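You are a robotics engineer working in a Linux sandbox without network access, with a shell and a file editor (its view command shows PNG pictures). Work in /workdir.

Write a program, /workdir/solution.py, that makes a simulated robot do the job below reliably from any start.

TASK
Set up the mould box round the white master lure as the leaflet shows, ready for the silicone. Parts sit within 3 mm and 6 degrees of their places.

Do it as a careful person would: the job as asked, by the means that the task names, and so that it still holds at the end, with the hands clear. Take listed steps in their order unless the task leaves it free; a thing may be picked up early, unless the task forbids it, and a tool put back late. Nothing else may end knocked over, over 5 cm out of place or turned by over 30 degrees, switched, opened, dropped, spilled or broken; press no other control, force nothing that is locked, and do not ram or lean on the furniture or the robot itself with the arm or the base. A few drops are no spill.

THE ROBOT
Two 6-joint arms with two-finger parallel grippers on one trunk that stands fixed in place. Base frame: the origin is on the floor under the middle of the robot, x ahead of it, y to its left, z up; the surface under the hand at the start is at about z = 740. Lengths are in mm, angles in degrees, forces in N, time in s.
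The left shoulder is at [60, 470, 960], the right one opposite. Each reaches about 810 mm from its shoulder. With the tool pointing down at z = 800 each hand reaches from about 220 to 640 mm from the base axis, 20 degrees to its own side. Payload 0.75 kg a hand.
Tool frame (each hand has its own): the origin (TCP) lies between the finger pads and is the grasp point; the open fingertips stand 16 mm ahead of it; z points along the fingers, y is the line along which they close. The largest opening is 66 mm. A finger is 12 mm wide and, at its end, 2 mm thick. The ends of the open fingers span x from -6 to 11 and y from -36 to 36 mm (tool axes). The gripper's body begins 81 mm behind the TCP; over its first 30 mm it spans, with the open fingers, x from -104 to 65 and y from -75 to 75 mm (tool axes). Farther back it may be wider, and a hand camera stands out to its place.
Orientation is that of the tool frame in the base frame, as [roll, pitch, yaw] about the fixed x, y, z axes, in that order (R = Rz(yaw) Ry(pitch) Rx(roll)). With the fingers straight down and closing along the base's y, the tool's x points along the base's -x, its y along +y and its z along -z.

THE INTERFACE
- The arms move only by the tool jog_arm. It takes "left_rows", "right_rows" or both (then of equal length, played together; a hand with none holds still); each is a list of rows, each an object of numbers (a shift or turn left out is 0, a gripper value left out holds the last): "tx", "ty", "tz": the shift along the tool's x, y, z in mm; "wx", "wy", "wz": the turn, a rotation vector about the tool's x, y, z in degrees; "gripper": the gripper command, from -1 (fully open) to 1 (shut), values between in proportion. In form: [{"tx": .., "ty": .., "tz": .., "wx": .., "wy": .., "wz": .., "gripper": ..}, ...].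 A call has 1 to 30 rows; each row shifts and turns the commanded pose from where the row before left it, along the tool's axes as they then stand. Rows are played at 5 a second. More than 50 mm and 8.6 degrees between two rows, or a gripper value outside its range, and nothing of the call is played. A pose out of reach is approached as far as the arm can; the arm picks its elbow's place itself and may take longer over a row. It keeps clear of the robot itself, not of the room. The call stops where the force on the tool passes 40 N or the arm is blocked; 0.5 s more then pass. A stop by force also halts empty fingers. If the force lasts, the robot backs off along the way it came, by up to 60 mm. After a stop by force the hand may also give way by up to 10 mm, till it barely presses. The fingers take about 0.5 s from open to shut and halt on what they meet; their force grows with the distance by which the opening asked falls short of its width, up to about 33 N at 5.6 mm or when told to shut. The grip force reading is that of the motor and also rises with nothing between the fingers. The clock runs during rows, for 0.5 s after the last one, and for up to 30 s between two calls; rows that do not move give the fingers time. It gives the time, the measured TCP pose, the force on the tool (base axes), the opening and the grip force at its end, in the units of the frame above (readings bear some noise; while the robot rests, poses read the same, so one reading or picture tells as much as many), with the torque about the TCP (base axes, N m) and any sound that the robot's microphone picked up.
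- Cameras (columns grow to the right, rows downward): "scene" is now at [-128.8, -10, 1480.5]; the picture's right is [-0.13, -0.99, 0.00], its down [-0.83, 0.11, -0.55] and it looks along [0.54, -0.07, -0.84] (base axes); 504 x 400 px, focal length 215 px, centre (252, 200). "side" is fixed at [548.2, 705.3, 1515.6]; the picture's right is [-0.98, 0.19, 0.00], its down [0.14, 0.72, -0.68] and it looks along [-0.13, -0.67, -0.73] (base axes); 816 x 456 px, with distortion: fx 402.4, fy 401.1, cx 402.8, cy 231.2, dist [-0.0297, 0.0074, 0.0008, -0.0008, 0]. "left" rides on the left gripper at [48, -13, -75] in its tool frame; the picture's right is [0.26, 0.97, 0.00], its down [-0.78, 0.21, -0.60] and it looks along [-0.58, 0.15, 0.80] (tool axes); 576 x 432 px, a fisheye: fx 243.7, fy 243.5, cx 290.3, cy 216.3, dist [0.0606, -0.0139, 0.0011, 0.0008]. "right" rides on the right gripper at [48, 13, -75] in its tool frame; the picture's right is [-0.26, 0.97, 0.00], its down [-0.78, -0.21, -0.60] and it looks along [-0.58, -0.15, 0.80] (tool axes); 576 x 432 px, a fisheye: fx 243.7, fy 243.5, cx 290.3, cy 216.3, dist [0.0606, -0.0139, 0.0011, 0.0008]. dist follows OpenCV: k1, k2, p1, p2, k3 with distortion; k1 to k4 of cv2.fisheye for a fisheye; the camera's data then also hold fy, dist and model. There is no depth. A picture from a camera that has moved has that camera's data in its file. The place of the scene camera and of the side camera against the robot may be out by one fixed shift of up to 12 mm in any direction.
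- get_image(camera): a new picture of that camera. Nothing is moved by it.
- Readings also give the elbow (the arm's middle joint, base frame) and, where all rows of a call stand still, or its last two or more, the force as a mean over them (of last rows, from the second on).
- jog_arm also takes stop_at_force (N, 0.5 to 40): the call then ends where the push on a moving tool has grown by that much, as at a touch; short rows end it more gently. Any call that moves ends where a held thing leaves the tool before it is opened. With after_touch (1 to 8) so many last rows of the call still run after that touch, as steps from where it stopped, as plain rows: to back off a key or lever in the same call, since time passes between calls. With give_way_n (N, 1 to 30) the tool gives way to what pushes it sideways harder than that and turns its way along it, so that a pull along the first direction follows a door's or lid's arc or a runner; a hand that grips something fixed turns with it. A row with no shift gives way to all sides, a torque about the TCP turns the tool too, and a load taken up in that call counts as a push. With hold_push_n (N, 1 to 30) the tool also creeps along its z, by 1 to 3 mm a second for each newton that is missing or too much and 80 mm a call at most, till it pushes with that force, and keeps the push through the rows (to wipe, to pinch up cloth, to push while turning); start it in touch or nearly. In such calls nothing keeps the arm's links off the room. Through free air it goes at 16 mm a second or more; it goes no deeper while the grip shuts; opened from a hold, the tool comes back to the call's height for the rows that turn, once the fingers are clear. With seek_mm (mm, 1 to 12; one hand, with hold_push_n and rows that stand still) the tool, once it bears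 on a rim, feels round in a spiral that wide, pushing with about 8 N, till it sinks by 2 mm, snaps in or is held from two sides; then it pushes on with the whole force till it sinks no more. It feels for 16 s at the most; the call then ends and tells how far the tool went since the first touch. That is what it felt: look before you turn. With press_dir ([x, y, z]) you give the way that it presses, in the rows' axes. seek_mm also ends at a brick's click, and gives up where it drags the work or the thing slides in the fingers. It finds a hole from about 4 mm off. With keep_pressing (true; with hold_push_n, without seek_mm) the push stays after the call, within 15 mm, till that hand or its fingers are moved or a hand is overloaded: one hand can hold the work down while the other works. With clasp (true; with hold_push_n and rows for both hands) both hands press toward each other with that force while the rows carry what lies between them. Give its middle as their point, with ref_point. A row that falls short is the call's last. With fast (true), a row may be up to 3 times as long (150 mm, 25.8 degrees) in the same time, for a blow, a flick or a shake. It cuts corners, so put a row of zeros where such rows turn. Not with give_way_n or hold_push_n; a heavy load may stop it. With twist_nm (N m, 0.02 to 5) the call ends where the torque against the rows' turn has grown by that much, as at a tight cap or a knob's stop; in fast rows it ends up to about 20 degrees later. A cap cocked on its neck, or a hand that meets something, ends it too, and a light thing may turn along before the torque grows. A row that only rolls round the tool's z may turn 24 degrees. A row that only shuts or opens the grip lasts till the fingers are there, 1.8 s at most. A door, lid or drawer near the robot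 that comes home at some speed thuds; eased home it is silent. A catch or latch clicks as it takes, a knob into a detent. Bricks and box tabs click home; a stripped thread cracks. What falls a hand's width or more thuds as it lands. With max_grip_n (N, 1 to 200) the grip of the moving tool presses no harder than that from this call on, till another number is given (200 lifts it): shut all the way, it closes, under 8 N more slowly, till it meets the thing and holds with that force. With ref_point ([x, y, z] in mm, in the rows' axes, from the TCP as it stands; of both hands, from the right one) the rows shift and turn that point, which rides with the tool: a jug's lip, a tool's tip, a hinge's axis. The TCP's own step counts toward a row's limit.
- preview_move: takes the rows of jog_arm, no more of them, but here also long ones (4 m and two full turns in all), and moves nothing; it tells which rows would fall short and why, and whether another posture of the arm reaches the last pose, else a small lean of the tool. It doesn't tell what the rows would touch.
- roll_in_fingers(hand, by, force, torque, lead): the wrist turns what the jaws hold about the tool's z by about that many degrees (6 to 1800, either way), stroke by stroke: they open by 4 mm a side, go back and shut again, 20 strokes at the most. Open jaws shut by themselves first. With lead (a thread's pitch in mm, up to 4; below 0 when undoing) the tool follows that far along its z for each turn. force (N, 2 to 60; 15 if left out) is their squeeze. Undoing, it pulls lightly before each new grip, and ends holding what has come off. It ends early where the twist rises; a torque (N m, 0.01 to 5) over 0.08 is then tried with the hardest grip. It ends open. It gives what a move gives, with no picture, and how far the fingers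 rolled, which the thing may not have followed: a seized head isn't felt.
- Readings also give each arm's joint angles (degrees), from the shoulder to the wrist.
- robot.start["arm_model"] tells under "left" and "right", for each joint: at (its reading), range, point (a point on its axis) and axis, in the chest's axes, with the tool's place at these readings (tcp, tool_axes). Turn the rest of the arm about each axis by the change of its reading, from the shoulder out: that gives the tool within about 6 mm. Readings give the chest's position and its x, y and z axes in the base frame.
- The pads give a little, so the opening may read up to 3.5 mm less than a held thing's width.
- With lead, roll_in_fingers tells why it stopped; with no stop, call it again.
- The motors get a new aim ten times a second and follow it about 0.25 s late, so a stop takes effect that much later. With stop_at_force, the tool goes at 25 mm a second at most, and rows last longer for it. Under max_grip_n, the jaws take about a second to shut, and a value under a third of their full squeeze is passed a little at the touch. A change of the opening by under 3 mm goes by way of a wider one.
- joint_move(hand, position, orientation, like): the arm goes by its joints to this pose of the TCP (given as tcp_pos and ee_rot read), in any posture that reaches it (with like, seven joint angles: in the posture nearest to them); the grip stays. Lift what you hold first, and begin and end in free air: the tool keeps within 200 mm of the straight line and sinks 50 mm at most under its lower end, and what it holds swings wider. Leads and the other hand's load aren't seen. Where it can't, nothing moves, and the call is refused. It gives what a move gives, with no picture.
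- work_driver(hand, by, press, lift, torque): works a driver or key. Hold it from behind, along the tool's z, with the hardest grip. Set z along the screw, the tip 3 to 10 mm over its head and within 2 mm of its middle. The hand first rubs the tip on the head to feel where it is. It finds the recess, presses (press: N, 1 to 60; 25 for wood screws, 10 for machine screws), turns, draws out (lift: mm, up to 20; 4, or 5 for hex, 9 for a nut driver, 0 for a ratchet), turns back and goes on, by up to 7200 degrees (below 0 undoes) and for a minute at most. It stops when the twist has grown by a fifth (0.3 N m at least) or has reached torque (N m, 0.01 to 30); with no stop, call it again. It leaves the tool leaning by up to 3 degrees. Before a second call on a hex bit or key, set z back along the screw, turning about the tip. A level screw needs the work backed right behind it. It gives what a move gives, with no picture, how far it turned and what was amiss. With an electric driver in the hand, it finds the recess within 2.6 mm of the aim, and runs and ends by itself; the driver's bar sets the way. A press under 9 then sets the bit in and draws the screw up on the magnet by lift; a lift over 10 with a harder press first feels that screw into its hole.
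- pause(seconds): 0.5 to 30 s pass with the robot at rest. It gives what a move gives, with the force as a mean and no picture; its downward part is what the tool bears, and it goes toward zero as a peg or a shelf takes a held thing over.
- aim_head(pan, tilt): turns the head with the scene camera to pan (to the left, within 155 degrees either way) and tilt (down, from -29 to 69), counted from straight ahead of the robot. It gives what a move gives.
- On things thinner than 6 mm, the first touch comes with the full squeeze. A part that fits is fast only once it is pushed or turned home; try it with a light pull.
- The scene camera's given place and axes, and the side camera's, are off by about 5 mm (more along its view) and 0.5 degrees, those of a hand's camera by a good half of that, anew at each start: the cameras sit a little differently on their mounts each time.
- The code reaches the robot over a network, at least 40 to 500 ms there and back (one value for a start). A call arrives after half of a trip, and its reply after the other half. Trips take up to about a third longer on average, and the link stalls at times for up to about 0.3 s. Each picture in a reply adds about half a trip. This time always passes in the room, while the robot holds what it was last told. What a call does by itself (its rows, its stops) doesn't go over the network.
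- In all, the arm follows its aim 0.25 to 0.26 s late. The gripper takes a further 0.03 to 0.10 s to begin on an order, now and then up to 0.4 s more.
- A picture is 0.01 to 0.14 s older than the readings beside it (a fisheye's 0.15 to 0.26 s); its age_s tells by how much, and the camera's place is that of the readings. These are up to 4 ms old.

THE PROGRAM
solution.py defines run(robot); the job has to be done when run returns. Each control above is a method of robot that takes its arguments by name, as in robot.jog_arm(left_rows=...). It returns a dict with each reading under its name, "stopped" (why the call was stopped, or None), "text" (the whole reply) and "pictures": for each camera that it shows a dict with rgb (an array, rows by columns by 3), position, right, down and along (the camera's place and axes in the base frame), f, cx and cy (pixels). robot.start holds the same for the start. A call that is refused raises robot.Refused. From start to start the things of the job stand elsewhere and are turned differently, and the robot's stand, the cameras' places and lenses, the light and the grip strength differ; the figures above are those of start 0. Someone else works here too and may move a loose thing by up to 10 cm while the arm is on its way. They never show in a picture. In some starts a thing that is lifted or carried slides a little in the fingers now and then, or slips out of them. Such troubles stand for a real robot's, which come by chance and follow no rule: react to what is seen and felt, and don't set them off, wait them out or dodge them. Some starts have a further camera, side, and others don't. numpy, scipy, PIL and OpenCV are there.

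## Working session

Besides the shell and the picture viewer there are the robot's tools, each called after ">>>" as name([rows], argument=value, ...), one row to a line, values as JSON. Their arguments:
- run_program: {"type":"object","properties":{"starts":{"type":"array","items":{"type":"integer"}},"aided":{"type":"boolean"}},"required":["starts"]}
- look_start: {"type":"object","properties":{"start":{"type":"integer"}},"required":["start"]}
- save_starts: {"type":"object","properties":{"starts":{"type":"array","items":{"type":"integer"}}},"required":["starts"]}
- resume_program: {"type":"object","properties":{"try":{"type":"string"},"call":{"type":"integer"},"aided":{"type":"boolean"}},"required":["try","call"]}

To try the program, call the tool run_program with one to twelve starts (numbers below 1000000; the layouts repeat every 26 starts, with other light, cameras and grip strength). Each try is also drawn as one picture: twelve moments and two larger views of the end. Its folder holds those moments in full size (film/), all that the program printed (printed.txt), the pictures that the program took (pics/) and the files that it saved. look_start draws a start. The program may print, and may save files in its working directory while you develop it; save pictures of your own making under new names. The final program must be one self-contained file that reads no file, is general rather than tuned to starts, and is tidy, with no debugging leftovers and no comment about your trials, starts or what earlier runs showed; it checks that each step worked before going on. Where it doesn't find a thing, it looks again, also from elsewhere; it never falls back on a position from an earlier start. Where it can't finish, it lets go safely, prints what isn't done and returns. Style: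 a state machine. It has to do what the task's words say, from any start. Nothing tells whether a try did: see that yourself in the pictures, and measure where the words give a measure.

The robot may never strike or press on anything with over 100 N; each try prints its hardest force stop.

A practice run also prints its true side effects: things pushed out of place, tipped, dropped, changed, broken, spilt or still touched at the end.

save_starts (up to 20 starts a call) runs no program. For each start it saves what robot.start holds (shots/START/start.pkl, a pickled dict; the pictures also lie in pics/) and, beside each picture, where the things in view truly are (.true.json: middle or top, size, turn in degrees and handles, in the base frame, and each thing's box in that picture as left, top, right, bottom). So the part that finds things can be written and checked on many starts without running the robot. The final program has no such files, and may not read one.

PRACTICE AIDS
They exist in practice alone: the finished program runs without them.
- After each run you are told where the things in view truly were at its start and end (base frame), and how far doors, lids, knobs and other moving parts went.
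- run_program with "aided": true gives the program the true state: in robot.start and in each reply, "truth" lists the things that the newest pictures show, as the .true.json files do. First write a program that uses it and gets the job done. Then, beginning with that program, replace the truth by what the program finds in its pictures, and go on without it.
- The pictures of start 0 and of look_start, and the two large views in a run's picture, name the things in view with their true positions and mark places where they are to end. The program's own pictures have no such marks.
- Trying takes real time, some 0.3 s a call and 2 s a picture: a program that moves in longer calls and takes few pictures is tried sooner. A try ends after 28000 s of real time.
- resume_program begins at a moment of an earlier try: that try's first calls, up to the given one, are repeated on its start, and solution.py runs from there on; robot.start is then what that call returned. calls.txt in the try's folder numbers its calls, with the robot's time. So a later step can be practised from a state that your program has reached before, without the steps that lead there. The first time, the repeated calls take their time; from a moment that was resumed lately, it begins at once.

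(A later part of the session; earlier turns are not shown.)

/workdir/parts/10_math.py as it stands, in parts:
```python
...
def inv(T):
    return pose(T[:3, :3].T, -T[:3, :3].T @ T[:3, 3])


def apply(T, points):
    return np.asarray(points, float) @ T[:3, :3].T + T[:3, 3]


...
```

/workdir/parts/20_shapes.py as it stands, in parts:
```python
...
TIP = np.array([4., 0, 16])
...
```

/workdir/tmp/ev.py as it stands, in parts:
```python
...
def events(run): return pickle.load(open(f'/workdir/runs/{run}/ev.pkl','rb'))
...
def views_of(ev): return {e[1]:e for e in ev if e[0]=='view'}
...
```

```bash
cd /workdir; grep -v -E "c[0-9]+\s+(hover|sink|tuck|judge (bed|lure|wedge) True)" runs/015_start22/log.txt | cut -c1-170 | awk '$1>625' | head -60; python3 tmp/ev.py 015_start22 68 69 70 78 79 93 r=60 size=400
```

```text
 638.1 c334 SET_DOWN CHECK p94
 638.1 c335 CHECK peg p95 0.97/56 TRUE [ 3.5 -0.5 -0.3] t0
 652.9 c340 INSPECT CHOOSE p97
 652.9 c340 CHOOSE peg [412.3 398.8 750.6] -> [-79.0  19.0] l tilt-35 o24[0 0 2] l tilt-35 o18[0 0 2]
 664.7 c344 APPROACH GRASP p98 0.83/49 [412.2 399.1 750.6] [413.0, 397.0, 750.0]
 675.1 c353 GRASP p100 hold [ 1.0  0.1 -0.9 -0.0  0.3 -0.0] 0.93/40 o7.5 F 33.1
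 681.7 c355   obs p101 [-1.5 -1.3 45.6 -5.7 -6.2  0.0] 0.98/180 hold [ 3.2 -0.1 -4.2 -0.4  8.6 -1.6] 1.00/39 o7.5 TRUE [-1.0 -1.0 42.0] t0
 683.7 c356    ! jog_arm None left hand out of reach, approached as far as the arm can: row 5 (row 5: joint 2 at its end (1 is at the shoulder); short by 4.0 mm and 2.0 d
 683.7 c356 SEAT SETBACK the hand was stopped p101
 686.9 c358 RECOVER CARRY p101
 703.3 c366 SET_DOWN CHECK p102
 703.3 c367 CHECK peg p103 1.00/50 TRUE [ 3.5  0.1 -0.4] t0
 717.7 c372 INSPECT CHOOSE p105
 717.7 c372 CHOOSE peg [431.3 421.1 750.6] -> [-79.0  19.0] l tilt-35 o24[0 0 2] l tilt-35 o18[0 0 2]
 728.5 c376 APPROACH GRASP p106 0.96/49 [431.0 421.2 750.6] [432.0, 420.0, 750.0]
 739.2 c385 GRASP p108 hold [ 3.0 -0.0 -2.3 -0.1  9.6 -0.6] 0.98/42 o7.5 F 32.5
 751.2 c392 SET_DOWN CHECK p109
 751.2 c393 CHECK peg p110 0.99/50 TRUE [ 2.5  0.1 -0.3] t0
 751.2 c393 CHOOSE peg [430.3 409.1 750.6] -> [-79.0  19.0] l tilt-35 o24[0 0 2] l tilt-35 o18[0 0 2]
 756.2 c396 APPROACH GRASP p111 1.00/47 [429.8 409.2 750.5] [430.0, 408.0, 750.0]
 766.8 c405 GRASP p113 hold [ 0.5  0.1 -0.2 -0.0  0.2 -0.0] 0.97/39 o7.5 F 32.3
 773.6 c407   obs p114 [-1.7  0.8 43.0  0.3 -0.1 -0.0] 0.99/115 hold [ 0.3  0.3 -0.4 -0.0  0.1  0.0] 0.92/39 o7.5 TRUE [-1.0  1.0 44.0] t0
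 775.8 c409   obs p115 [ 0.2  0.3 17.7 -7.8 -1.2  0.0] 0.94/103 hold [ 2.7  0.0 -3.5 -0.9  8.0 -2.2] 0.89/38 o7.5 TRUE [ 1.0  0.0 15.0] t1
 784.5 c414   obs p116 [-0.4  6.2 10.4 -0.4 -0.8 -0.0] 1.00/73 hold [ 2.8 -0.0 -3.5 -0.9  8.0 -2.2] 0.74/39 o7.3 TRUE [-0.0  7.0  9.0] t14
 790.7 c417    ! jog_arm None left hand out of reach, approached as far as the arm can: row 7 (row 7: joint 2 at its end (1 is at the shoulder); short by 12.0 mm and 1.0 
 790.7 c417 SEAT SETBACK the hand was stopped p116
 793.8 c419 RECOVER CARRY p116
 809.1 c426 SET_DOWN CHECK p117
 809.1 c427 CHECK peg p118 0.70/51 TRUE [ 2.1  0.6 -0.3] t0
 822.7 c432 INSPECT CHOOSE p120
 822.7 c432 CHOOSE peg [375.7 141.6 750.6] -> [-79.0  19.0] r tilt30 o24[0 0 2] r tilt30 o18[0 0 2]
 831.4 c434 APPROACH GRASP p121 0.92/44 [375.3 141.9 750.7] [375.0, 141.0, 750.0]
 841.5 c443 GRASP p123 hold [ 1.1 -0.0 -0.5  0.0  0.4 -0.0] 0.88/24 o7.5 F 32.7
 845.5 c445   obs p124 [ 2.8 -0.3 49.4  0.6 -0.5  0.0] 1.00/123 hold [ 0.9  0.0 -0.6  0.0  0.4 -0.0] 0.84/25 o7.5 TRUE [ 3.0 -1.0 49.0] t1
 847.3 c447   obs p125 [-0.4  0.5 18.4 -0.1 -0.1  0.0] 0.99/98 hold [ 0.9  0.1 -0.6  0.0  0.4 -0.0] 0.88/25 o7.5 TRUE [ 1.0  0.0 19.0] t0
 851.8 c451   obs p126 [ 1.0  1.8  6.9  0.4 -0.5  0.0] 0.99/90 hold [ 0.8  0.2 -0.5  0.0  0.5 -0.0] 0.86/14 o7.5 TRUE [2.0 1.0 7.0] t0
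 857.4 c455   obs p127 [ 1.0 -0.0  7.3 -0.1 -0.3  0.0] 0.99/90 hold [ 0.8  0.3 -0.5  0.1  0.5 -0.0] 0.88/17 o7.5 TRUE [ 2.0 -1.0  8.0] t1
 869.0 c463   judge peg True 0.74/34 [ 0.5  0.5  0.4 -0.1  0.2 -0.0] [0.7 0.4] 0.97/121 TRUE [1.0 0.0 0.0] t0
 869.0 c463 CHECK peg p128 0.74/34 TRUE [1.0 0.0 0.0] t0
 869.0 c463 CHOOSE peg [533.5 257.0 759.4] -> [-79.0 -19.0] l tilt-25 o24[0 0 2] l tilt-25 o18[0 0 2]
 879.6 c467 APPROACH GRASP p129 0.68/50 [532.6 256.7 759.5] [533.0, 255.0, 759.0]
 890.7 c476 GRASP p131 hold [ 1.0  0.0 -4.5  0.1 -0.4  0.1] 0.93/47 o7.3 F 32.9
 903.5 c483 SET_DOWN CHECK p132
 903.5 c484 CHECK peg p133 0.86/49 TRUE [ 2.2  0.2 -1.7] t0
 903.5 c484 CHOOSE peg [396.6 300.0 752.0] -> [-79.0 -19.0] l tilt-24 o24[0 0 2] l tilt-25 o18[0 0 2]
 909.8 c487 APPROACH GRASP p134 1.00/52 [396.9 300.3 751.9] [396.0, 299.0, 750.0]
 920.1 c496 GRASP p136 hold [ 1.4 -0.1  0.2 -0.0 -0.0 -0.0] 1.00/38 o7.5 F 33.2
 929.5 c499   obs p137 [-0.6  1.8 43.1  0.5  0.1 -0.0] 0.96/170 hold [ 1.4 -0.1  0.2 -0.0 -0.1 -0.0] 0.95/39 o7.5 TRUE [38.6  5.8  0.0] t0
 931.4 c501   obs p138 [-0.8  1.1 15.9  0.0  0.0 -0.0] 0.99/140 hold [ 1.3 -0.2  0.1 -0.0 -0.1 -0.1] 1.00/37 o7.3 TRUE [ 0.6  0.8 15.0] t1
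 939.5 c507   judge peg True 0.65/37 [ 1.1 -1.0  0.1  0.1 -0.2 -0.0] [1.5 0.1] 0.93/203 TRUE [ 1.6 -1.2  0.0] t0
 939.5 c507 CHECK peg p139 0.65/37 TRUE [ 1.6 -1.2  0.0] t0
 939.5 c507 CHOOSE peg [414.8   8.0 750.5] -> [66.2 19.0] r tilt5 o24[0 0 2] r tilt5 o18[0 0 2]
 954.3 c512 APPROACH GRASP p140 0.90/49 [414.7   8.2 750.6] [413.0, 7.0, 750.0]
 964.6 c521 GRASP p142 hold [ 1.6 -0.0  0.2  0.1  0.3 -0.0] 0.96/26 o7.5 F 33.0
 968.5 c523   obs p143 [ 2.8  2.1 48.8  0.5 -0.3  0.0] 0.93/254 hold [1.4 0.1 0.2 0.0 0.2 0.0] 0.94/26 o7.5 TRUE [ 1.9  1.5 49.0] t1
 970.3 c525   obs p144 [ 0.5  0.3 19.9  0.1 -0.4 -0.0] 0.97/150 hold [ 1.5  0.0  0.2  0.0  0.2 -0.0] 0.92/26 o7.5 TRUE [-0.1 -0.5 20.0] t1
 973.8 c528   obs p145 [ 1.0  0.5  6.9  0.1 -0.1 -0.0] 1.00/127 hold [ 1.6  0.0  0.2  0.1  0.2 -0.0] 0.93/16 o7.5 TRUE [0.9 0.5 7.0] t0
 981.1 c534   judge peg True 0.64/36 [-0.3 -0.1 -0.0 -0.2  0.0 -0.0] [ 0.4 -0.0] 0.97/213 TRUE [-0.1 -0.5  0.0] t0
 981.1 c534 CHECK peg p146 0.64/36 TRUE [-0.1 -0.5  0.0] t0
 981.1 c534 CHOOSE peg [ 398.4 -113.9  752.5] -> [ 66.2 -19.0] r tilt-0 o24[0 0 2] r tilt0 o18[0 0 2]
```

View /workdir/tmp/a.png

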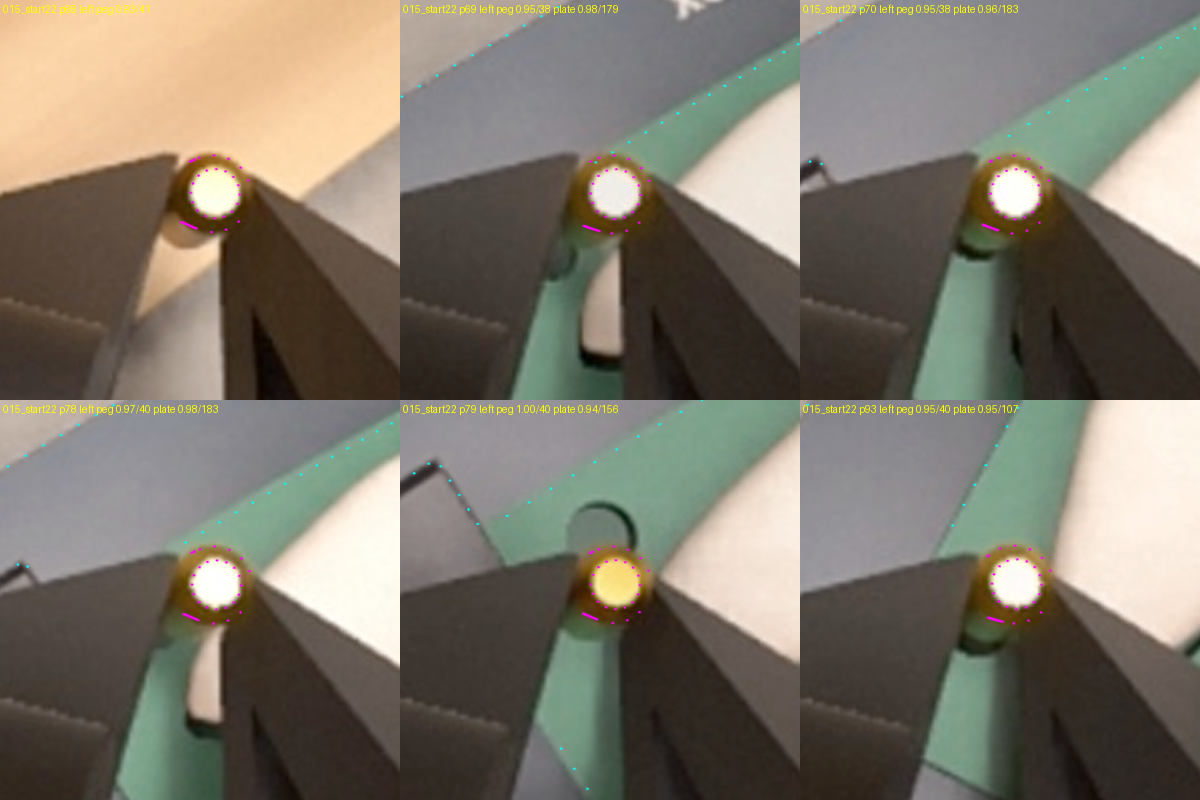

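```bash
cd /workdir; grep -v -E "c[0-9]+\s+(hover|sink|tuck|judge (bed|lure|wedge|peg) True)" runs/015_start22/log.txt | cut -c1-170 | awk '$1>980' | head -24; python3 - <<'E'
import sys; sys.path.insert(0,'/workdir/tmp')
from ev import *
ev=events('015_start22'); V=views_of(ev)
for n in range(147,160):
    v=V[n]; t=[t for t in v[10] if 'peg' in t['name'] and t['centre'][1]<-90]
    T=v[5]@inv(v[6])
    print(n,v[2],v[4],apply(T,TIP),t and (t[0]['centre'],t[0]['tilt'],t[0]['turn']))
E
```

```text
 981.1 c534 CHECK peg p146 0.64/36 TRUE [-0.1 -0.5  0.0] t0
 981.1 c534 CHOOSE peg [ 398.4 -113.9  752.5] -> [ 66.2 -19.0] r tilt-0 o24[0 0 2] r tilt0 o18[0 0 2]
 985.7 c537 APPROACH GRASP p147 0.43/58 [ 396.0 -115.7  752.4] [399.0, -121.0, 745.0]
 993.8 c544 GRASP SETBACK the peg was not gripped p148
 998.7 c547 RECOVER CHOOSE p148
1009.8 c552 INSPECT CHOOSE p150
1009.8 c552 CHOOSE peg [ 396.0 -115.7  752.4] -> [ 66.2 -19.0] r tilt-0 o24[0 0 2] r tilt0 o18[0 0 2]
1013.5 c554 APPROACH GRASP p151 0.42/58 [ 392.4 -117.3  751.2] [399.0, -121.0, 745.0]
1021.7 c561 GRASP SETBACK the peg was not gripped p152
1026.6 c564 RECOVER CHOOSE p152
1035.7 c569 INSPECT CHOOSE p154
1035.7 c569 CHOOSE peg [ 392.4 -117.3  751.2] -> [ 66.2 -19.0] r tilt-0 o24[0 0 2] r tilt0 o18[0 0 2]
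1041.2 c571 APPROACH GRASP p155 0.35/49 [ 395.7 -116.3  751.0] [399.0, -121.0, 745.0]
1050.2 c578 GRASP SETBACK the peg was not gripped p156
1055.0 c581 RECOVER CHOOSE p156
1073.9 c587 INSPECT CHOOSE p158
1073.9 c587 CHOOSE peg [ 395.7 -116.3  751.0] -> [ 66.2 -19.0] r tilt-1 o24[0 0 2] r tilt0 o18[0 0 2]
1082.8 c590 APPROACH GRASP p159 0.40/48 [ 395.2 -116.4  751.0] [399.0, -121.0, 745.0]
1091.1 c597 GRASP SETBACK the peg was not gripped p160
1095.9 c600 RECOVER CHOOSE p160
1104.8 c605 INSPECT CHOOSE p162
1104.8 c605 CHOOSE peg [ 395.2 -116.4  751.0] -> [ 66.2 -19.0] r tilt-1 o24[0 0 2] r tilt0 o18[0 0 2]
1110.9 c607 APPROACH GRASP p163 0.49/46 [ 395.2 -116.4  751.0] [399.0, -121.0, 745.0]
1119.5 c614 GRASP SETBACK the peg was not gripped p164Traceback (most recent call last):
  File "<stdin>", line 7, in <module>
KeyError: 'turn'
```

```bash
cd /workdir; grep -v -E "c[0-9]+\s+(hover|sink|tuck|judge .* True)" runs/015_start17/log.txt | cut -c1-175 | awk '$1>430' | grep -v "  obs" | head -64
```

```text
 448.1 c249 SET_DOWN CHECK p66
 448.1 c250 CHECK peg p67 0.92/48 TRUE [0.9 0.5 0.1] t0
 465.7 c256   judge lure False 0.80/275 [-3.0  0.8  0.1  0.3 -0.0 -0.3] [3.2 0.1] 0.95/235 TRUE [-4.8  1.0 -1.0] t0
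 474.5 c259 INSPECT CHOOSE p70
 474.5 c259 CHOOSE peg [274.5 109.5 750.1] -> [-79.0 -19.0] r tilt19 o24[0 0 2] r tilt20 o18[0 0 2]
 479.3 c261 APPROACH GRASP p71 0.86/44 [274.7 108.9 750.0] [275.0, 107.0, 750.0]
 491.3 c270 GRASP p73 hold [-1.4 -0.3  0.2  0.3 -2.6 -0.6] 0.88/25 o7.8 F 27.4
 509.8 c281 CHECK peg p76 0.73/37 TRUE [-0.4 -0.4  0.0] t0
 509.8 c281 CHOOSE peg [448.5 382.4 759.4] -> [66.2 19.0] l tilt-0 o24[0 0 2] l tilt0 o18[0 0 2]
 518.5 c284 APPROACH GRASP p77 0.78/48 [447.5 382.7 761.0] [449.0, 379.0, 759.0]
 530.4 c293 GRASP p79 hold [-1.0  0.1  1.1 -0.1  0.2 -0.0] 0.85/29 o7.8 F 28.3
 546.1 c303 CHECK peg p82 0.68/37 TRUE [-0.1  0.6  0.0] t0
 546.1 c303 CHOOSE peg [431.2 208.1 759.8] -> [ 66.2 -19.0] l tilt-0 o24[0 0 2] l tilt0 o18[0 0 2]
 551.7 c306 APPROACH GRASP p83 0.76/49 [430.2 208.7 760.9] [431.0, 205.0, 759.0]
 563.3 c315 GRASP p85 hold [-1.0 -0.1 -0.7  0.0 -0.1  0.0] 0.89/28 o7.8 F 28.4
 579.9 c326 CHECK peg p88 0.69/39 TRUE [0.3 0.4 0.0] t0
 579.9 c326 CHOOSE post [ 570.9 -206.1  749.9] -> [-103.0  -32.0] r tilt25 o36[ 0  0 19] r tilt-65 o30[ 0  0 19]
 592.8 c330 APPROACH GRASP p89 0.54/153 [ 576.4 -208.5  752.9] [574.0, -204.0, 753.0]
 602.9 c337 GRASP SETBACK the post was not gripped p90
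 609.4 c340 RECOVER CHOOSE p90
 628.1 c347   judge lure False 0.85/253 [-3.7  1.6 -0.0 -0.6 -0.3 -0.6] [4.1 0.5] 0.97/220 TRUE [-3.8  2.0 -1.0] t0
 638.9 c350 INSPECT CHOOSE p93
 638.9 c350 CHOOSE post [ 576.4 -208.5  752.9] -> [-103.0  -32.0] r tilt25 o36[ 0  0 19] r tilt-65 o30[ 0  0 19]
 644.5 c352 APPROACH GRASP p94 0.50/101 [ 576.5 -204.4  753.1] [574.0, -203.0, 753.0]
 655.1 c359 GRASP SETBACK the post was not gripped p95
 661.4 c362 RECOVER CHOOSE p95
 679.2 c368 INSPECT CHOOSE p97
 679.2 c368 CHOOSE post [ 576.5 -204.4  753.1] -> [-103.0  -32.0] r tilt25 o36[ 0  0 19] r tilt-65 o30[ 0  0 19]
 685.5 c370 APPROACH CHOOSE p98 0.58/146 [ 567.6 -200.6  751.7] [567.0, -203.0, 750.0]
 685.5 c370 CHOOSE post [ 567.6 -200.6  751.7] -> [-103.0  -32.0] r tilt25 o36[ 0  0 19] r tilt-65 o30[ 0  0 19]
 688.6 c372 APPROACH GRASP p99 0.65/146 [ 567.7 -200.5  751.5] [567.0, -203.0, 750.0]
 701.0 c381 GRASP p101 hold [-0.6  0.0 -0.4 -0.0 -0.1 -1.1] 0.77/132 o18.9 F 28.3
 726.0 c394 CHECK post p104 0.75/136 TRUE [ 0.3  0.1 -0.2] t180
 726.0 c394 CHOOSE post [ 614.6 -339.2  770.8] -> [103.0 -32.0] r tilt15 o36[ 0  0 13] r tilt15 o30[ 0  0 13]
 734.1 c397 APPROACH GRASP p105 0.81/154 [ 614.5 -339.1  771.1] [613.0, -342.0, 771.0]
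 746.0 c406 GRASP p107 hold [-1.1  0.0 -1.4  0.4 -0.0 -0.2] 0.85/158 o19.2 F 28.7
 764.5 c417 CHECK post p110 0.74/134 TRUE [-0.2  0.3 -0.2] t0
 764.5 c417 CHOOSE post [ 471.8 -352.2  780.1] -> [-103.0   32.0] r tilt10 o36[ 0  0 13] r tilt10 o30[ 0  0 13]
 771.6 c420 APPROACH GRASP p111 0.80/153 [ 471.5 -352.4  780.6] [470.0, -355.0, 780.0]
 783.8 c429 GRASP p113 hold [ 0.8  0.1  0.5 -0.5  0.6  0.2] 0.81/185 o19.2 F 28.2
 801.5 c440 CHECK post p116 0.72/145 TRUE [ 0.2  0.7 -0.2] t0
 801.5 c440 CHOOSE post [ 330.2 -277.3  779.6] -> [103.0  32.0] r tilt-0 o36[ 0  0 13] r tilt0 o30[ 0  0 13]
 808.0 c443 APPROACH GRASP p117 0.65/161 [ 329.9 -277.3  779.6] [329.0, -280.0, 780.0]
 820.1 c452 GRASP p119 hold [-0.1 -0.1  0.5 -0.4  0.2 -0.5] 0.69/176 o19.2 F 28.0
 872.2 c485 CHECK post p127 0.70/148 TRUE [ 0.7  0.9 -0.2] t0
 872.2 c485 CHOOSE long wall [ 570.0 -360.3  777.0] -> [  0.0 -32.0] r tilt0 o21[ 0  0 10] r tilt0 o21[ 0  0 10] l tilt10 o21[ 0  0 10] l tilt10 o15[ 0  0 10]
 881.1 c488 APPROACH GRASP p128 0.94/198 [ 568.9 -361.2  776.9] [568.0, -363.0, 777.0]
 893.6 c497 GRASP p130 hold [-0.1 -0.1  1.4 -0.3 -0.2  0.1] 0.99/78 o4.0 F 27.9
 908.0 c504 SET_DOWN CHECK p131
 908.0 c505 CHECK long wall p132 0.90/159 TRUE [-0.1  2.0  0.4] t0
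 908.0 c505 CHOOSE long wall [263.4 -80.0 764.9] -> [  0.0 -32.0] l tilt10 o21[ 0  0 10] l tilt10 o15[ 0  0 10]
 919.5 c508 APPROACH GRASP p133 0.93/152 [263.9 -80.0 764.7] [263.0, -81.0, 765.0]
 931.8 c517 GRASP p135 hold [-1.0 -0.1 -0.7  0.8 -0.0 -0.3] 1.00/86 o4.0 F 28.4
1051.4 c595 SEAT SETBACK the long wall would not go into its place p151
1055.5 c597 RECOVER CARRY p151
1069.7 c604 SET_DOWN CHECK p152
1069.7 c605 CHECK long wall p153 0.34/183 TRUE [ -5.9  -5.6 -22.9] t90
1097.2 c614   judge lure False 0.90/243 [-3.5  1.6  0.8 -0.1 -0.0 -0.1] [3.8 0.8] 0.90/181 TRUE [-3.8  2.0 -1.0] t0
1108.0 c617 INSPECT CHOOSE p156
1108.0 c617 CHOOSE long wall [445.3 -92.3 765.1] -> [  0.0 -32.0] l tilt-30 o21[ 0  0 10] l tilt-30 o15[ 0  0 10]
1119.5 c620 APPROACH CHOOSE p157 0.46/181 [451.9 -75.2 765.0] [439.0, -101.0, 742.0]
1119.5 c620 CHOOSE long wall [451.9 -75.2 765.0] -> [  0.0 -32.0] l tilt30 o21[ 0  0 10] l tilt30 o15[ 0  0 10]
1127.3 c622 APPROACH GRASP p158 0.44/151 [452.7 -78.1 765.0] [439.0, -101.0, 742.0]
1137.5 c629 GRASP SETBACK the long wall was not gripped p159
```

```bash
cd /workdir; for s in 1 11 13 16 17 18 22 24; do echo == $s; grep -E "judge (lure|bed)" runs/015_start$s/log.txt | cut -c1-140 | awk 'NR<=2{print} {a[NR]=$0} END{print a[NR-1]; print a[NR]}'; done; python3 - <<'E'
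import sys; sys.path.insert(0,'/workdir/tmp')
from ev import *
for run in ['015_start17','015_start22','015_start13']:
    ev=events(run); V=views_of(ev); last=None
    for n,v in V.items():
        d={t['name']:t for t in v[10]}
        if all(k in d for k in ('master lure','parting bed','mould plate')):
            s=[(d[k]['centre'],d[k].get('turned'),d[k]['tilt']) for k in ('master lure','parting bed','mould plate')]
            if s!=last and abs(s[0][0][2]-777)<5: print(run,n,s)
            last=s
print(d['master lure'])
E
```

```text
== 1
 148.0 c66   judge bed False 0.98/371 [-2.0 -0.5  1.7  0.1  2.6  0.5] [3.3 3.2] 0.98/244 TRUE [-2.0  0.0  2.0] t3
 201.1 c96   judge bed True 0.86/307 [ 0.4  0.7  0.3 -0.2 -0.1 -0.0] [0.8 0.6] 0.94/157 TRUE [0.0 1.0 0.0] t0
1044.7 c580   judge bed True 0.75/384 [-0.1 -0.1  0.0 -0.6  0.4  0.2] [0.5 1.1] 0.94/216 TRUE [-0.2 -0.3  0.0] t0
1044.7 c580   judge lure True 0.89/177 [-0.8 -1.2 -0.3  0.5  0.0  0.0] [1.4 0.1] 0.94/216 TRUE [-0.7 -1.9 -1.0] t2
== 11
 218.6 c107   judge bed False 0.99/345 [-2.4  0.4  1.5  0.3  2.5 -0.1] [2.9 2.8] 0.98/184 TRUE [-2.0  0.0  2.0] t3
 278.7 c139   judge bed True 0.91/262 [ 0.4 -0.5  0.1  0.1 -0.4 -0.0] [0.7 0.5] 0.99/146 TRUE [1.0 0.0 0.0] t0
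1253.3 c667   judge lure False 0.90/247 [ 1.4  3.0  0.2 -0.3  0.2  0.5] [3.5 0.5] 0.81/234 TRUE [ 1.4  3.5 -1.0] t0
1257.0 c669   judge lure True 0.93/103 [ 1.5  1.4 -0.2  1.2  0.0  1.1] [2.9 0.9] 0.92/223 TRUE [ 1.4  3.5 -1.0] t0
== 13
 137.2 c65   judge bed True 0.88/281 [ 0.4 -0.2  0.4  0.4 -0.8  0.0] [0.6 1.2] 0.97/151 TRUE [0.0 1.0 0.0] t0
 219.6 c110   judge lure True 0.91/145 [-1.3  0.2  0.6 -1.6 -0.9 -0.5] [1.7 2.1] 0.97/162 TRUE [-1.1  0.7 -1.0] t2
 784.9 c473   judge bed True 0.62/160 [ 0.4 -0.1  0.6  0.1  0.2 -0.1] [0.7 0.8] 0.85/89 TRUE [0.8 0.1 0.0] t0
 784.9 c473   judge lure True 0.86/217 [-1.1  0.0 -0.5 -0.8 -0.2 -0.3] [1.4 0.2] 0.85/89 TRUE [-1.1 -0.3 -1.0] t2
== 16
 144.3 c65   judge bed True 0.96/371 [ 0.3 -0.2 -0.1 -0.1  0.6 -0.0] [0.4 0.4] 0.98/232 TRUE [0.0 0.0 0.0] t0
 185.3 c89   judge lure True 0.95/133 [-0.2  0.4 -1.0  0.9 -0.2 -0.4] [ 0.8 -0.2] 0.99/200 TRUE [ 0.0  0.6 -1.0] t2
1155.9 c626   judge bed True 0.72/329 [-0.5 -0.1 -0.0 -0.4 -0.8 -0.0] [0.5 1.0] 0.82/179 TRUE [-1.2 -0.9  0.0] t0
1155.9 c626   judge lure True 0.87/182 [-1.1 -1.2 -0.1  2.5 -1.1 -1.2] [2.4 2.1] 0.82/179 TRUE [-1.0 -1.4 -1.0] t2
== 17
 139.7 c63   judge bed True 0.97/275 [-0.1 -0.6 -0.1  0.5 -0.2  0.0] [0.5 0.3] 0.98/151 TRUE [0.0 0.0 0.0] t0
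 217.4 c107   judge lure True 0.98/129 [-2.1  0.1 -0.2  0.5  0.5  0.3] [2.3 0.4] 0.99/117 TRUE [-2.8  1.0 -1.0] t0
1252.0 c678   judge bed True 0.90/446 [ 0.4  0.1  0.2  1.4 -0.6 -0.1] [0.6 1.1] 0.67/207 TRUE [0.0 0.3 0.0] t0
1252.0 c678   judge lure True 0.93/191 [-1.5  1.4 -1.0  0.0  1.1 -0.4] [ 2.2 -0.1] 0.67/207 TRUE [-3.8  2.0 -1.0] t0
== 18
 166.1 c82   judge bed True 1.00/249 [ 0.5  0.1 -0.1 -0.1 -0.2 -0.0] [0.6 0.1] 0.99/138 TRUE [1.0 1.0 0.0] t0
 203.7 c105   judge lure True 0.87/156 [-0.9  0.8 -0.9  0.9 -0.2 -0.1] [ 1.3 -0.0] 1.00/222 TRUE [-1.3  0.2 -1.0] t2
1026.0 c491   judge bed True 0.89/454 [ 0.2  0.3 -0.2 -0.3 -0.9 -0.2] [0.7 0.3] 0.79/310 TRUE [-0.3  0.9  0.0] t0
1026.0 c491   judge lure True 0.98/177 [-0.8 -0.6 -0.5  2.3 -1.1  0.2] [0.9 1.7] 0.79/310 TRUE [-0.3 -0.8 -1.0] t2
== 22
 169.7 c85   judge bed True 0.92/278 [ 0.4  0.0 -0.0 -0.0 -0.2  0.0] [0.5 0.2] 0.99/147 TRUE [1.0 0.0 0.0] t0
 246.1 c129   judge lure True 0.85/156 [ 0.9  0.3  0.2  0.9  0.4 -0.5] [1.4 1.1] 0.99/200 TRUE [ 1.5 -0.7 -1.0] t2
1287.7 c708   judge bed True 0.85/528 [ 0.5 -0.5 -0.3  0.1  0.9  0.0] [0.6 0.5] 0.92/281 TRUE [ 0.8 -1.0  0.0] t0
1287.7 c708   judge lure True 0.98/178 [ 1.9 -1.4 -0.6  2.5  0.6 -0.5] [2.5 1.7] 0.92/281 TRUE [ 2.5 -1.7 -1.0] t2
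== 24
 187.8 c87   judge bed True 0.87/249 [-0.2 -1.1  0.2 -0.1 -0.5 -0.0] [1.2 0.7] 0.99/143 TRUE [1.0 0.0 0.0] t0
 271.4 c131   judge lure True 0.92/117 [ 1.8  0.8  0.3 -2.1  0.9  0.1] [1.8 2.2] 0.99/126 TRUE [ 1.6  1.7 -1.0] t2
1080.2 c592   judge bed True 0.91/22 [ 0.0  0.6  0.1 -0.0 -0.2 -0.3] [1.0 0.4] 0.70/179 TRUE [0.1 0.6 0.0] t0
1080.2 c592   judge lure True 0.99/148 [ 0.9  1.3  0.4 -1.5  0.8  0.2] [1.5 1.9] 0.70/179 TRUE [ 1.6  1.7 -1.0] t2
015_start17 34 [([444.0, -8.0, 777.0], None, 0), ([439.0, -3.0, 768.0], None, 0), ([439.0, -3.0, 751.0], None, 0)]
015_start17 40 [([443.0, -9.0, 777.0], None, 0), ([439.0, -3.0, 768.0], None, 0), ([439.0, -3.0, 751.0], None, 0)]
015_start17 46 [([443.0, -8.0, 777.0], None, 0), ([439.0, -3.0, 768.0], None, 0), ([439.0, -3.0, 751.0], None, 0)]
015_start17 52 [([443.0, -9.0, 777.0], None, 0), ([439.0, -3.0, 768.0], None, 0), ([439.0, -3.0, 751.0], None, 0)]
015_start17 53 [([444.0, -8.0, 777.0], None, 0), ([439.0, -3.0, 768.0], None, 0), ([439.0, -3.0, 751.0], None, 0)]
015_start17 54 [([443.0, -8.0, 777.0], None, 0), ([439.0, -3.0, 768.0], None, 0), ([439.0, -3.0, 751.0], None, 0)]
015_start17 55 [([444.0, -8.0, 777.0], None, 0), ([439.0, -3.0, 768.0], None, 0), ([439.0, -3.0, 751.0], None, 0)]
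015_start17 58 [([443.0, -8.0, 777.0], None, 0), ([439.0, -2.0, 768.0], None, 0), ([439.0, -3.0, 751.0], None, 0)]
015_start17 59 [([443.0, -8.0, 777.0], None, 0), ([439.0, -3.0, 768.0], None, 0), ([439.0, -3.0, 751.0], None, 0)]
015_start17 61 [([443.0, -7.0, 777.0], None, 0), ([438.0, -2.0, 768.0], None, 0), ([439.0, -3.0, 751.0], None, 0)]
015_start17 62 [([443.0, -8.0, 777.0], None, 0), ([439.0, -3.0, 768.0], None, 0), ([439.0, -3.0, 751.0], None, 0)]
015_start17 63 [([443.0, -7.0, 777.0], None, 0), ([439.0, -3.0, 768.0], None, 0), ([439.0, -3.0, 751.0], None, 0)]
015_start17 64 [([443.0, -8.0, 777.0], None, 0), ([439.0, -3.0, 768.0], None, 0), ([439.0, -3.0, 751.0], None, 0)]
015_start17 65 [([442.0, -8.0, 777.0], None, 0), ([438.0, -3.0, 768.0], None, 0), ([439.0, -3.0, 751.0], None, 0)]
015_start17 82 [([442.0, -7.0, 777.0], None, 0), ([438.0, -3.0, 768.0], None, 0), ([439.0, -3.0, 751.0], None, 0)]
015_start17 88 [([443.0, -7.0, 777.0], None, 0), ([439.0, -3.0, 768.0], None, 0), ([439.0, -3.0, 751.0], None, 0)]
015_start17 110 [([443.0, -7.0, 777.0], None, 0), ([438.0, -3.0, 768.0], None, 0), ([439.0, -3.0, 751.0], None, 0)]
015_start17 122 [([443.0, -7.0, 777.0], None, 0), ([439.0, -3.0, 768.0], None, 0), ([439.0, -3.0, 751.0], None, 0)]
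015_start22 40 [([540.0, -113.0, 777.0], None, 2), ([538.0, -122.0, 768.0], None, 0), ([538.0, -122.0, 751.0], None, 0)]
015_start22 80 [([540.0, -113.0, 777.0], None, 2), ([539.0, -122.0, 768.0], None, 0), ([538.0, -122.0, 751.0], None, 0)]
015_start22 94 [([541.0, -113.0, 777.0], None, 2), ([539.0, -123.0, 768.0], None, 0), ([538.0, -122.0, 751.0], None, 0)]
015_start22 116 [([540.0, -114.0, 777.0], None, 2), ([539.0, -123.0, 768.0], None, 0), ([538.0, -122.0, 751.0], None, 0)]
015_start22 117 [([540.0, -113.0, 777.0], None, 2), ([538.0, -122.0, 768.0], None, 0), ([538.0, -122.0, 751.0], None, 0)]
015_start22 126 [([540.0, -113.0, 777.0], None, 2), ([539.0, -122.0, 768.0], None, 0), ([538.0, -122.0, 751.0], None, 0)]
015_start22 128 [([540.0, -113.0, 777.0], None, 2), ([538.0, -122.0, 768.0], None, 0), ([538.0, -122.0, 751.0], None, 0)]
015_start22 139 [([541.0, -114.0, 777.0], None, 2), ([539.0, -123.0, 768.0], None, 0), ([538.0, -122.0, 751.0], None, 0)]
015_start13 34 [([471.0, -79.0, 777.0], None, 2), ([473.0, -69.0, 768.0], None, 0), ([472.0, -70.0, 751.0], None, 0)]
015_start13 48 [([471.0, -80.0, 777.0], None, 2), ([472.0, -70.0, 768.0], None, 0), ([472.0, -70.0, 751.0], None, 0)]
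015_start13 60 [([471.0, -79.0, 777.0], None, 2), ([472.0, -70.0, 768.0], None, 0), ([472.0, -70.0, 751.0], None, 0)]
015_start13 74 [([471.0, -80.0, 777.0], None, 2), ([472.0, -70.0, 768.0], None, 0), ([472.0, -70.0, 751.0], None, 0)]
015_start13 87 [([471.0, -80.0, 777.0], None, 2), ([473.0, -70.0, 768.0], None, 0), ([472.0, -70.0, 751.0], None, 0)]
{'name': 'master lure', 'centre': [471.0, -80.0, 777.0], 'size': [149.0, 37.0, 19.0], 'yaw': 99.0, 'tilt': 2, 'foot_top_z': [764.0, 789.0]}
```

```bash
cd /workdir; grep -v -E "judge .* True" runs/015_start17/log.txt | cut -c1-175 | awk '$1>139 && $1<218'; echo;  grep -v -E "judge bed" runs/015_start11/log.txt | cut -c1-175 | grep -B9 -m1 "CHECK lure.* TRUE.*-1.0\] t"; echo; grep -v -E "judge .* True" runs/015_start17/log.txt | cut -c1-175 | awk '$1>931 && $1<1052' | head -40
```

```text
 139.7 c63 CHECK bed p23 0.97/275 TRUE [0.0 0.3 0.0] t0
 139.7 c63 CHOOSE lure [713.8 313.7 750.9] -> [-9.5  1.7] l tilt-37 SKEW[ 18.1   1.7 -23.9] o63[-12   0  -4] l tilt-40 o52[-12   0  -4] l tilt15 o52[-12   0  -4] l tilt15 o46[
 148.0 c65 APPROACH GRASP p24 0.87/156 [713.5 314.0 749.9] [714.0, 309.0, 749.0]
 163.3 c76 GRASP p26 hold [ 6.3  0.6  8.3 -4.3 -0.4  4.9] 0.81/136 o33.5 F 27.9
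 182.5 c84 SET_DOWN CHECK p27
 182.5 c85 CHECK lure p28 0.87/156 TRUE [ 0.3 -0.3  0.4] t2
 182.5 c85 CHOOSE lure [479.0 284.4 757.9] -> [-9.5  1.7] l tilt16 o52[-12   0  -4] l tilt15 o46[-12   0  -4]
 189.0 c88 APPROACH GRASP p29 0.95/133 [480.3 281.9 757.6] [479.0, 281.0, 758.0]
 200.7 c97 GRASP p31 hold [-0.5  0.3 -2.5  0.0 -0.8  0.1] 0.84/110 o34.7 F 28.7
 205.7 c99   obs p32 [ 0.2 -0.9 43.0  0.1  0.6 -0.3] 0.98/72 hold [-0.5  0.4 -2.7  0.0 -0.6  0.2] 0.80/109 o34.7 TRUE [-2.8 -0.0 43.0] t0
 207.9 c101   obs p33 [-0.3  0.4 14.3 -0.0  0.3  0.1] 0.99/77 hold [-0.6  0.3 -2.8 -0.0 -0.6  0.1] 0.81/109 o34.7 TRUE [-2.8  2.0 14.0] t1
 212.7 c103     hover [-0.5 -0.4  8.7 -0.0 -0.1  0.1]
 213.8 c104     sink  [-0.5 -0.1  5.9  0.0  0.2  0.1] F [-10.8, 11.8, 5.8]
 217.4 c107 CHECK lure p34 0.98/129 TRUE [-2.8  1.0 -1.0] t0
 217.4 c107 CHOOSE wedge [571.1 137.3 749.7] -> [83.9  0.0] l tilt-10 o44[0 0 0] l tilt-10 o38[0 0 0]

 313.2 c159 CHECK lure p46 0.85/158 TRUE [0.7 0.3 0.5] t2
 313.2 c159 CHOOSE lure [294.6 -33.1 748.7] -> [-9.5  1.7] r tilt-4 o52[-12   0  -4] r tilt-5 o46[-12   0  -4]
 324.8 c162 APPROACH GRASP p47 0.80/144 [294.7 -30.7 749.1] [294.0, -30.0, 749.0]
 335.7 c171 GRASP p49 hold [-0.4 -0.2  0.3 -0.0 -0.2  0.2] 0.82/114 o34.7 F 32.9
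 343.9 c174   obs p50 [-0.0  0.8 43.7  0.1  0.4  0.2] 0.99/96 hold [-0.5 -0.0  0.0  0.0 -0.3  0.2] 0.80/113 o34.7 TRUE [ 0.3  2.5 45.0] t0
 346.0 c176   obs p51 [ 0.9 -1.0 15.8 -0.2  0.1  0.0] 1.00/95 hold [-0.4  0.0 -0.2  0.1 -0.2  0.2] 0.79/113 o34.7 TRUE [ 1.3  1.5 17.0] t1
 348.4 c177     hover [-0.4  0.2  9.0  0.0  0.1  0.1]
 350.9 c179     sink  [-0.2  0.2  2.9  0.0 -0.1  0.0] F [-12.8, -10.3, 6.1]
 354.3 c182   judge lure True 0.97/145 [-0.5  1.5 -0.1  1.5  0.0  0.5] [1.9 1.2] 1.00/127 TRUE [ 0.3  2.5 -1.0] t0
 354.3 c182 CHECK lure p52 0.97/145 TRUE [ 0.3  2.5 -1.0] t0

 931.8 c517 GRASP p135 hold [-1.0 -0.1 -0.7  0.8 -0.0 -0.3] 1.00/86 o4.0 F 28.4
 936.3 c519   obs p136 [ 0.5  1.8 63.5  0.3  0.2 -0.2] 1.00/45 hold [-1.0 -0.1 -0.7  0.7 -0.0 -0.3] 1.00/88 o4.0 TRUE [-0.9  2.2 62.8] t1
 938.4 c521   obs p137 [-1.2 -1.0 55.9  0.3 -0.1  0.3] 1.00/65 hold [-1.0 -0.1 -0.7  0.7 -0.2 -0.3] 1.00/88 o4.0 TRUE [-1.9  0.2 57.8] t1
 945.3 c524     hover [-1.0  1.6 54.1  0.1 -0.1 -0.0]
 948.3 c526     sink  [ 1.4 -1.6 40.2 -0.2 -0.2 -0.1] F [2.8, -2.5, 5.7]
 948.3 c527   obs p138 [ 1.1 -1.4 40.2 -0.1  0.1 -1.1] 1.00/42 hold [-1.1 -0.0 -0.8  0.9  0.1  0.7] 1.00/91 o4.0 TRUE [ 0.1  1.2 41.8] t5
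 955.1 c530     hover [-0.6 -0.3 53.8 -0.2 -0.0  0.1]
 957.6 c532     sink  [ 0.4 -1.6 39.2 -0.4 -0.3 -0.1] F [1.4, -2.7, 5.7]
 957.6 c533   obs p139 [ 0.8 -0.5 40.9 -0.5 -0.0 -0.0] 0.96/74 hold [-1.1 -0.0 -0.8  1.0  0.2  0.6] 1.00/90 o4.0 TRUE [-1.9  1.2 40.8] t6
 964.3 c536     hover [ 0.2  0.2 54.2 -0.1 -0.1  0.1]
 968.1 c539     sink  [ 3.4 -0.6 24.6 -0.6 -0.4 -0.1] F [1.3, -3.7, 8.0]
 968.1 c540   obs p140 [ 0.7  0.7 24.5  6.1 12.9  1.1] 1.00/38 hold [-0.7 -0.2 -0.9  0.5 15.1 -0.5] 1.00/94 o4.0 TRUE [-0.9  2.2 24.8] t15
 971.4 c541     hover [ 0.3  0.5 53.5 -0.2  0.1 -0.1]
 974.0 c543     sink  [ 1.0 -1.3 41.3 -0.5 -0.2 -0.4] F [2.5, -1.7, 6.7]
 974.0 c544   obs p141 [ 0.1 -1.0 40.6  2.4  4.9 -0.8] 1.00/43 hold [-0.9 -0.3 -0.7  0.4 20.9 -0.0] 0.98/99 o4.0 TRUE [-1.9  1.2 40.8] t6
 980.8 c547     hover [-1.9  0.7 54.1 -0.1 -0.0 -0.1]
 982.2 c548     sink  [-0.9 -1.7 49.7 -0.2  0.1 -0.0] F [-7.2, 8.8, 3.7]
 982.2 c549   obs p142 [-0.8 -1.7 49.4 -0.1  0.3 -0.1] 1.00/49 hold [-0.9 -0.3 -0.8  0.3 21.1 -0.0] 1.00/97 o4.0 TRUE [-2.9  0.2 48.8] t1
 985.1 c550     hover [ 0.6 -0.5 54.3 -0.1  0.2  0.1]
 986.3 c551     sink  [ 1.7 -0.6 50.2  0.0 -0.3  0.3] F [-0.1, 0.2, 4.4]
 986.3 c552   obs p143 [ 1.6 -0.4 49.8  0.1 -0.1  0.3] 1.00/51 hold [-1.0 -0.3 -0.8  0.3 21.3 -0.1] 0.99/99 o4.0 TRUE [-0.9  1.2 49.8] t1
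 989.0 c553     hover [-0.3 -0.0 55.6  0.1 -0.0  0.1]
 990.2 c554     sink  [-0.7 -0.3 49.4  0.0  0.1 -0.1] F [0.2, -0.4, 4.1]
 990.2 c555   obs p144 [-0.7 -0.0 49.2  0.2  0.3 -0.1] 1.00/51 hold [-1.0 -0.3 -0.9  0.3 21.5 -0.1] 1.00/100 o4.0 TRUE [-2.9  2.2 48.8] t1
 995.0 c557     hover [-1.1 -0.7 54.1 -0.1 -0.2  0.0]
 997.6 c559     sink  [ 0.8 -2.2 40.9 -0.2 -0.2 -0.2] F [2.5, -2.5, 6.8]
 997.6 c560   obs p145 [ 0.5 -2.1 40.8 -0.3  0.7 -1.6] 1.00/49 hold [-1.1 -0.2 -1.1  1.2 22.2  0.9] 0.88/108 o4.0 TRUE [-2.9  0.2 40.8] t6
1004.5 c563     hover [ 1.2  0.5 56.1  0.2  0.1  0.0]
1006.9 c565     sink  [ 1.3 -0.6 39.6 -0.1 -0.1 -0.1] F [1.8, -2.4, 5.1]
1006.9 c566   obs p146 [ 0.3 -0.3 38.5  3.5  5.9  1.0] 1.00/51 hold [-1.0 -0.5 -0.3  0.0 29.2  0.1] 0.97/108 o4.0 TRUE [-2.9  2.2 38.8] t7
1011.8 c568     hover [-1.5  0.7 54.1 -0.0  0.1 -0.1]
1013.0 c569     sink  [-0.8 -0.1 49.7 -0.3 -0.1 -0.1] F [2.2, -2.6, 4.7]
1013.0 c570   obs p147 [-1.0 -0.0 49.2 -0.2  0.3 -0.2] 1.00/50 hold [-0.9 -0.4 -0.3  0.1 29.5  0.2] 0.94/111 o4.0 TRUE [-3.9  2.2 48.8] t1
1015.9 c571     hover [ 1.1 -1.1 54.1  0.0  0.1 -0.1]
1018.5 c573     sink  [ 1.6 -2.6 40.3 -0.3 -0.2 -0.3] F [1.7, -2.1, 5.6]
1018.5 c574   obs p148 [ 0.7 -1.8 38.8  2.5  5.6 -0.4] 1.00/50 hold [-0.4 -0.3  0.5  0.2 35.9  0.1] 0.87/123 o4.0 TRUE [-2.9  0.2 39.8] t7
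1025.8 c577     hover [ 0.8  1.5 53.2 -0.0 -0.1  0.4]
1029.6 c580     sink  [ 1.4 -0.7 24.4 -0.3 -0.2 -0.4] F [0.3, -1.8, 7.4]
1029.6 c581   obs p149 [ 1.2 -1.5 24.0 -1.5  0.2  0.1] 1.00/41 hold [-0.2 -1.1  0.7  1.0 35.7 -1.1] 0.39/106 o4.0 TRUE [-4.9  3.2 25.8] t16
1036.7 c584     hover [-0.8 -0.5 54.6 -0.0 -0.2  0.2]
```

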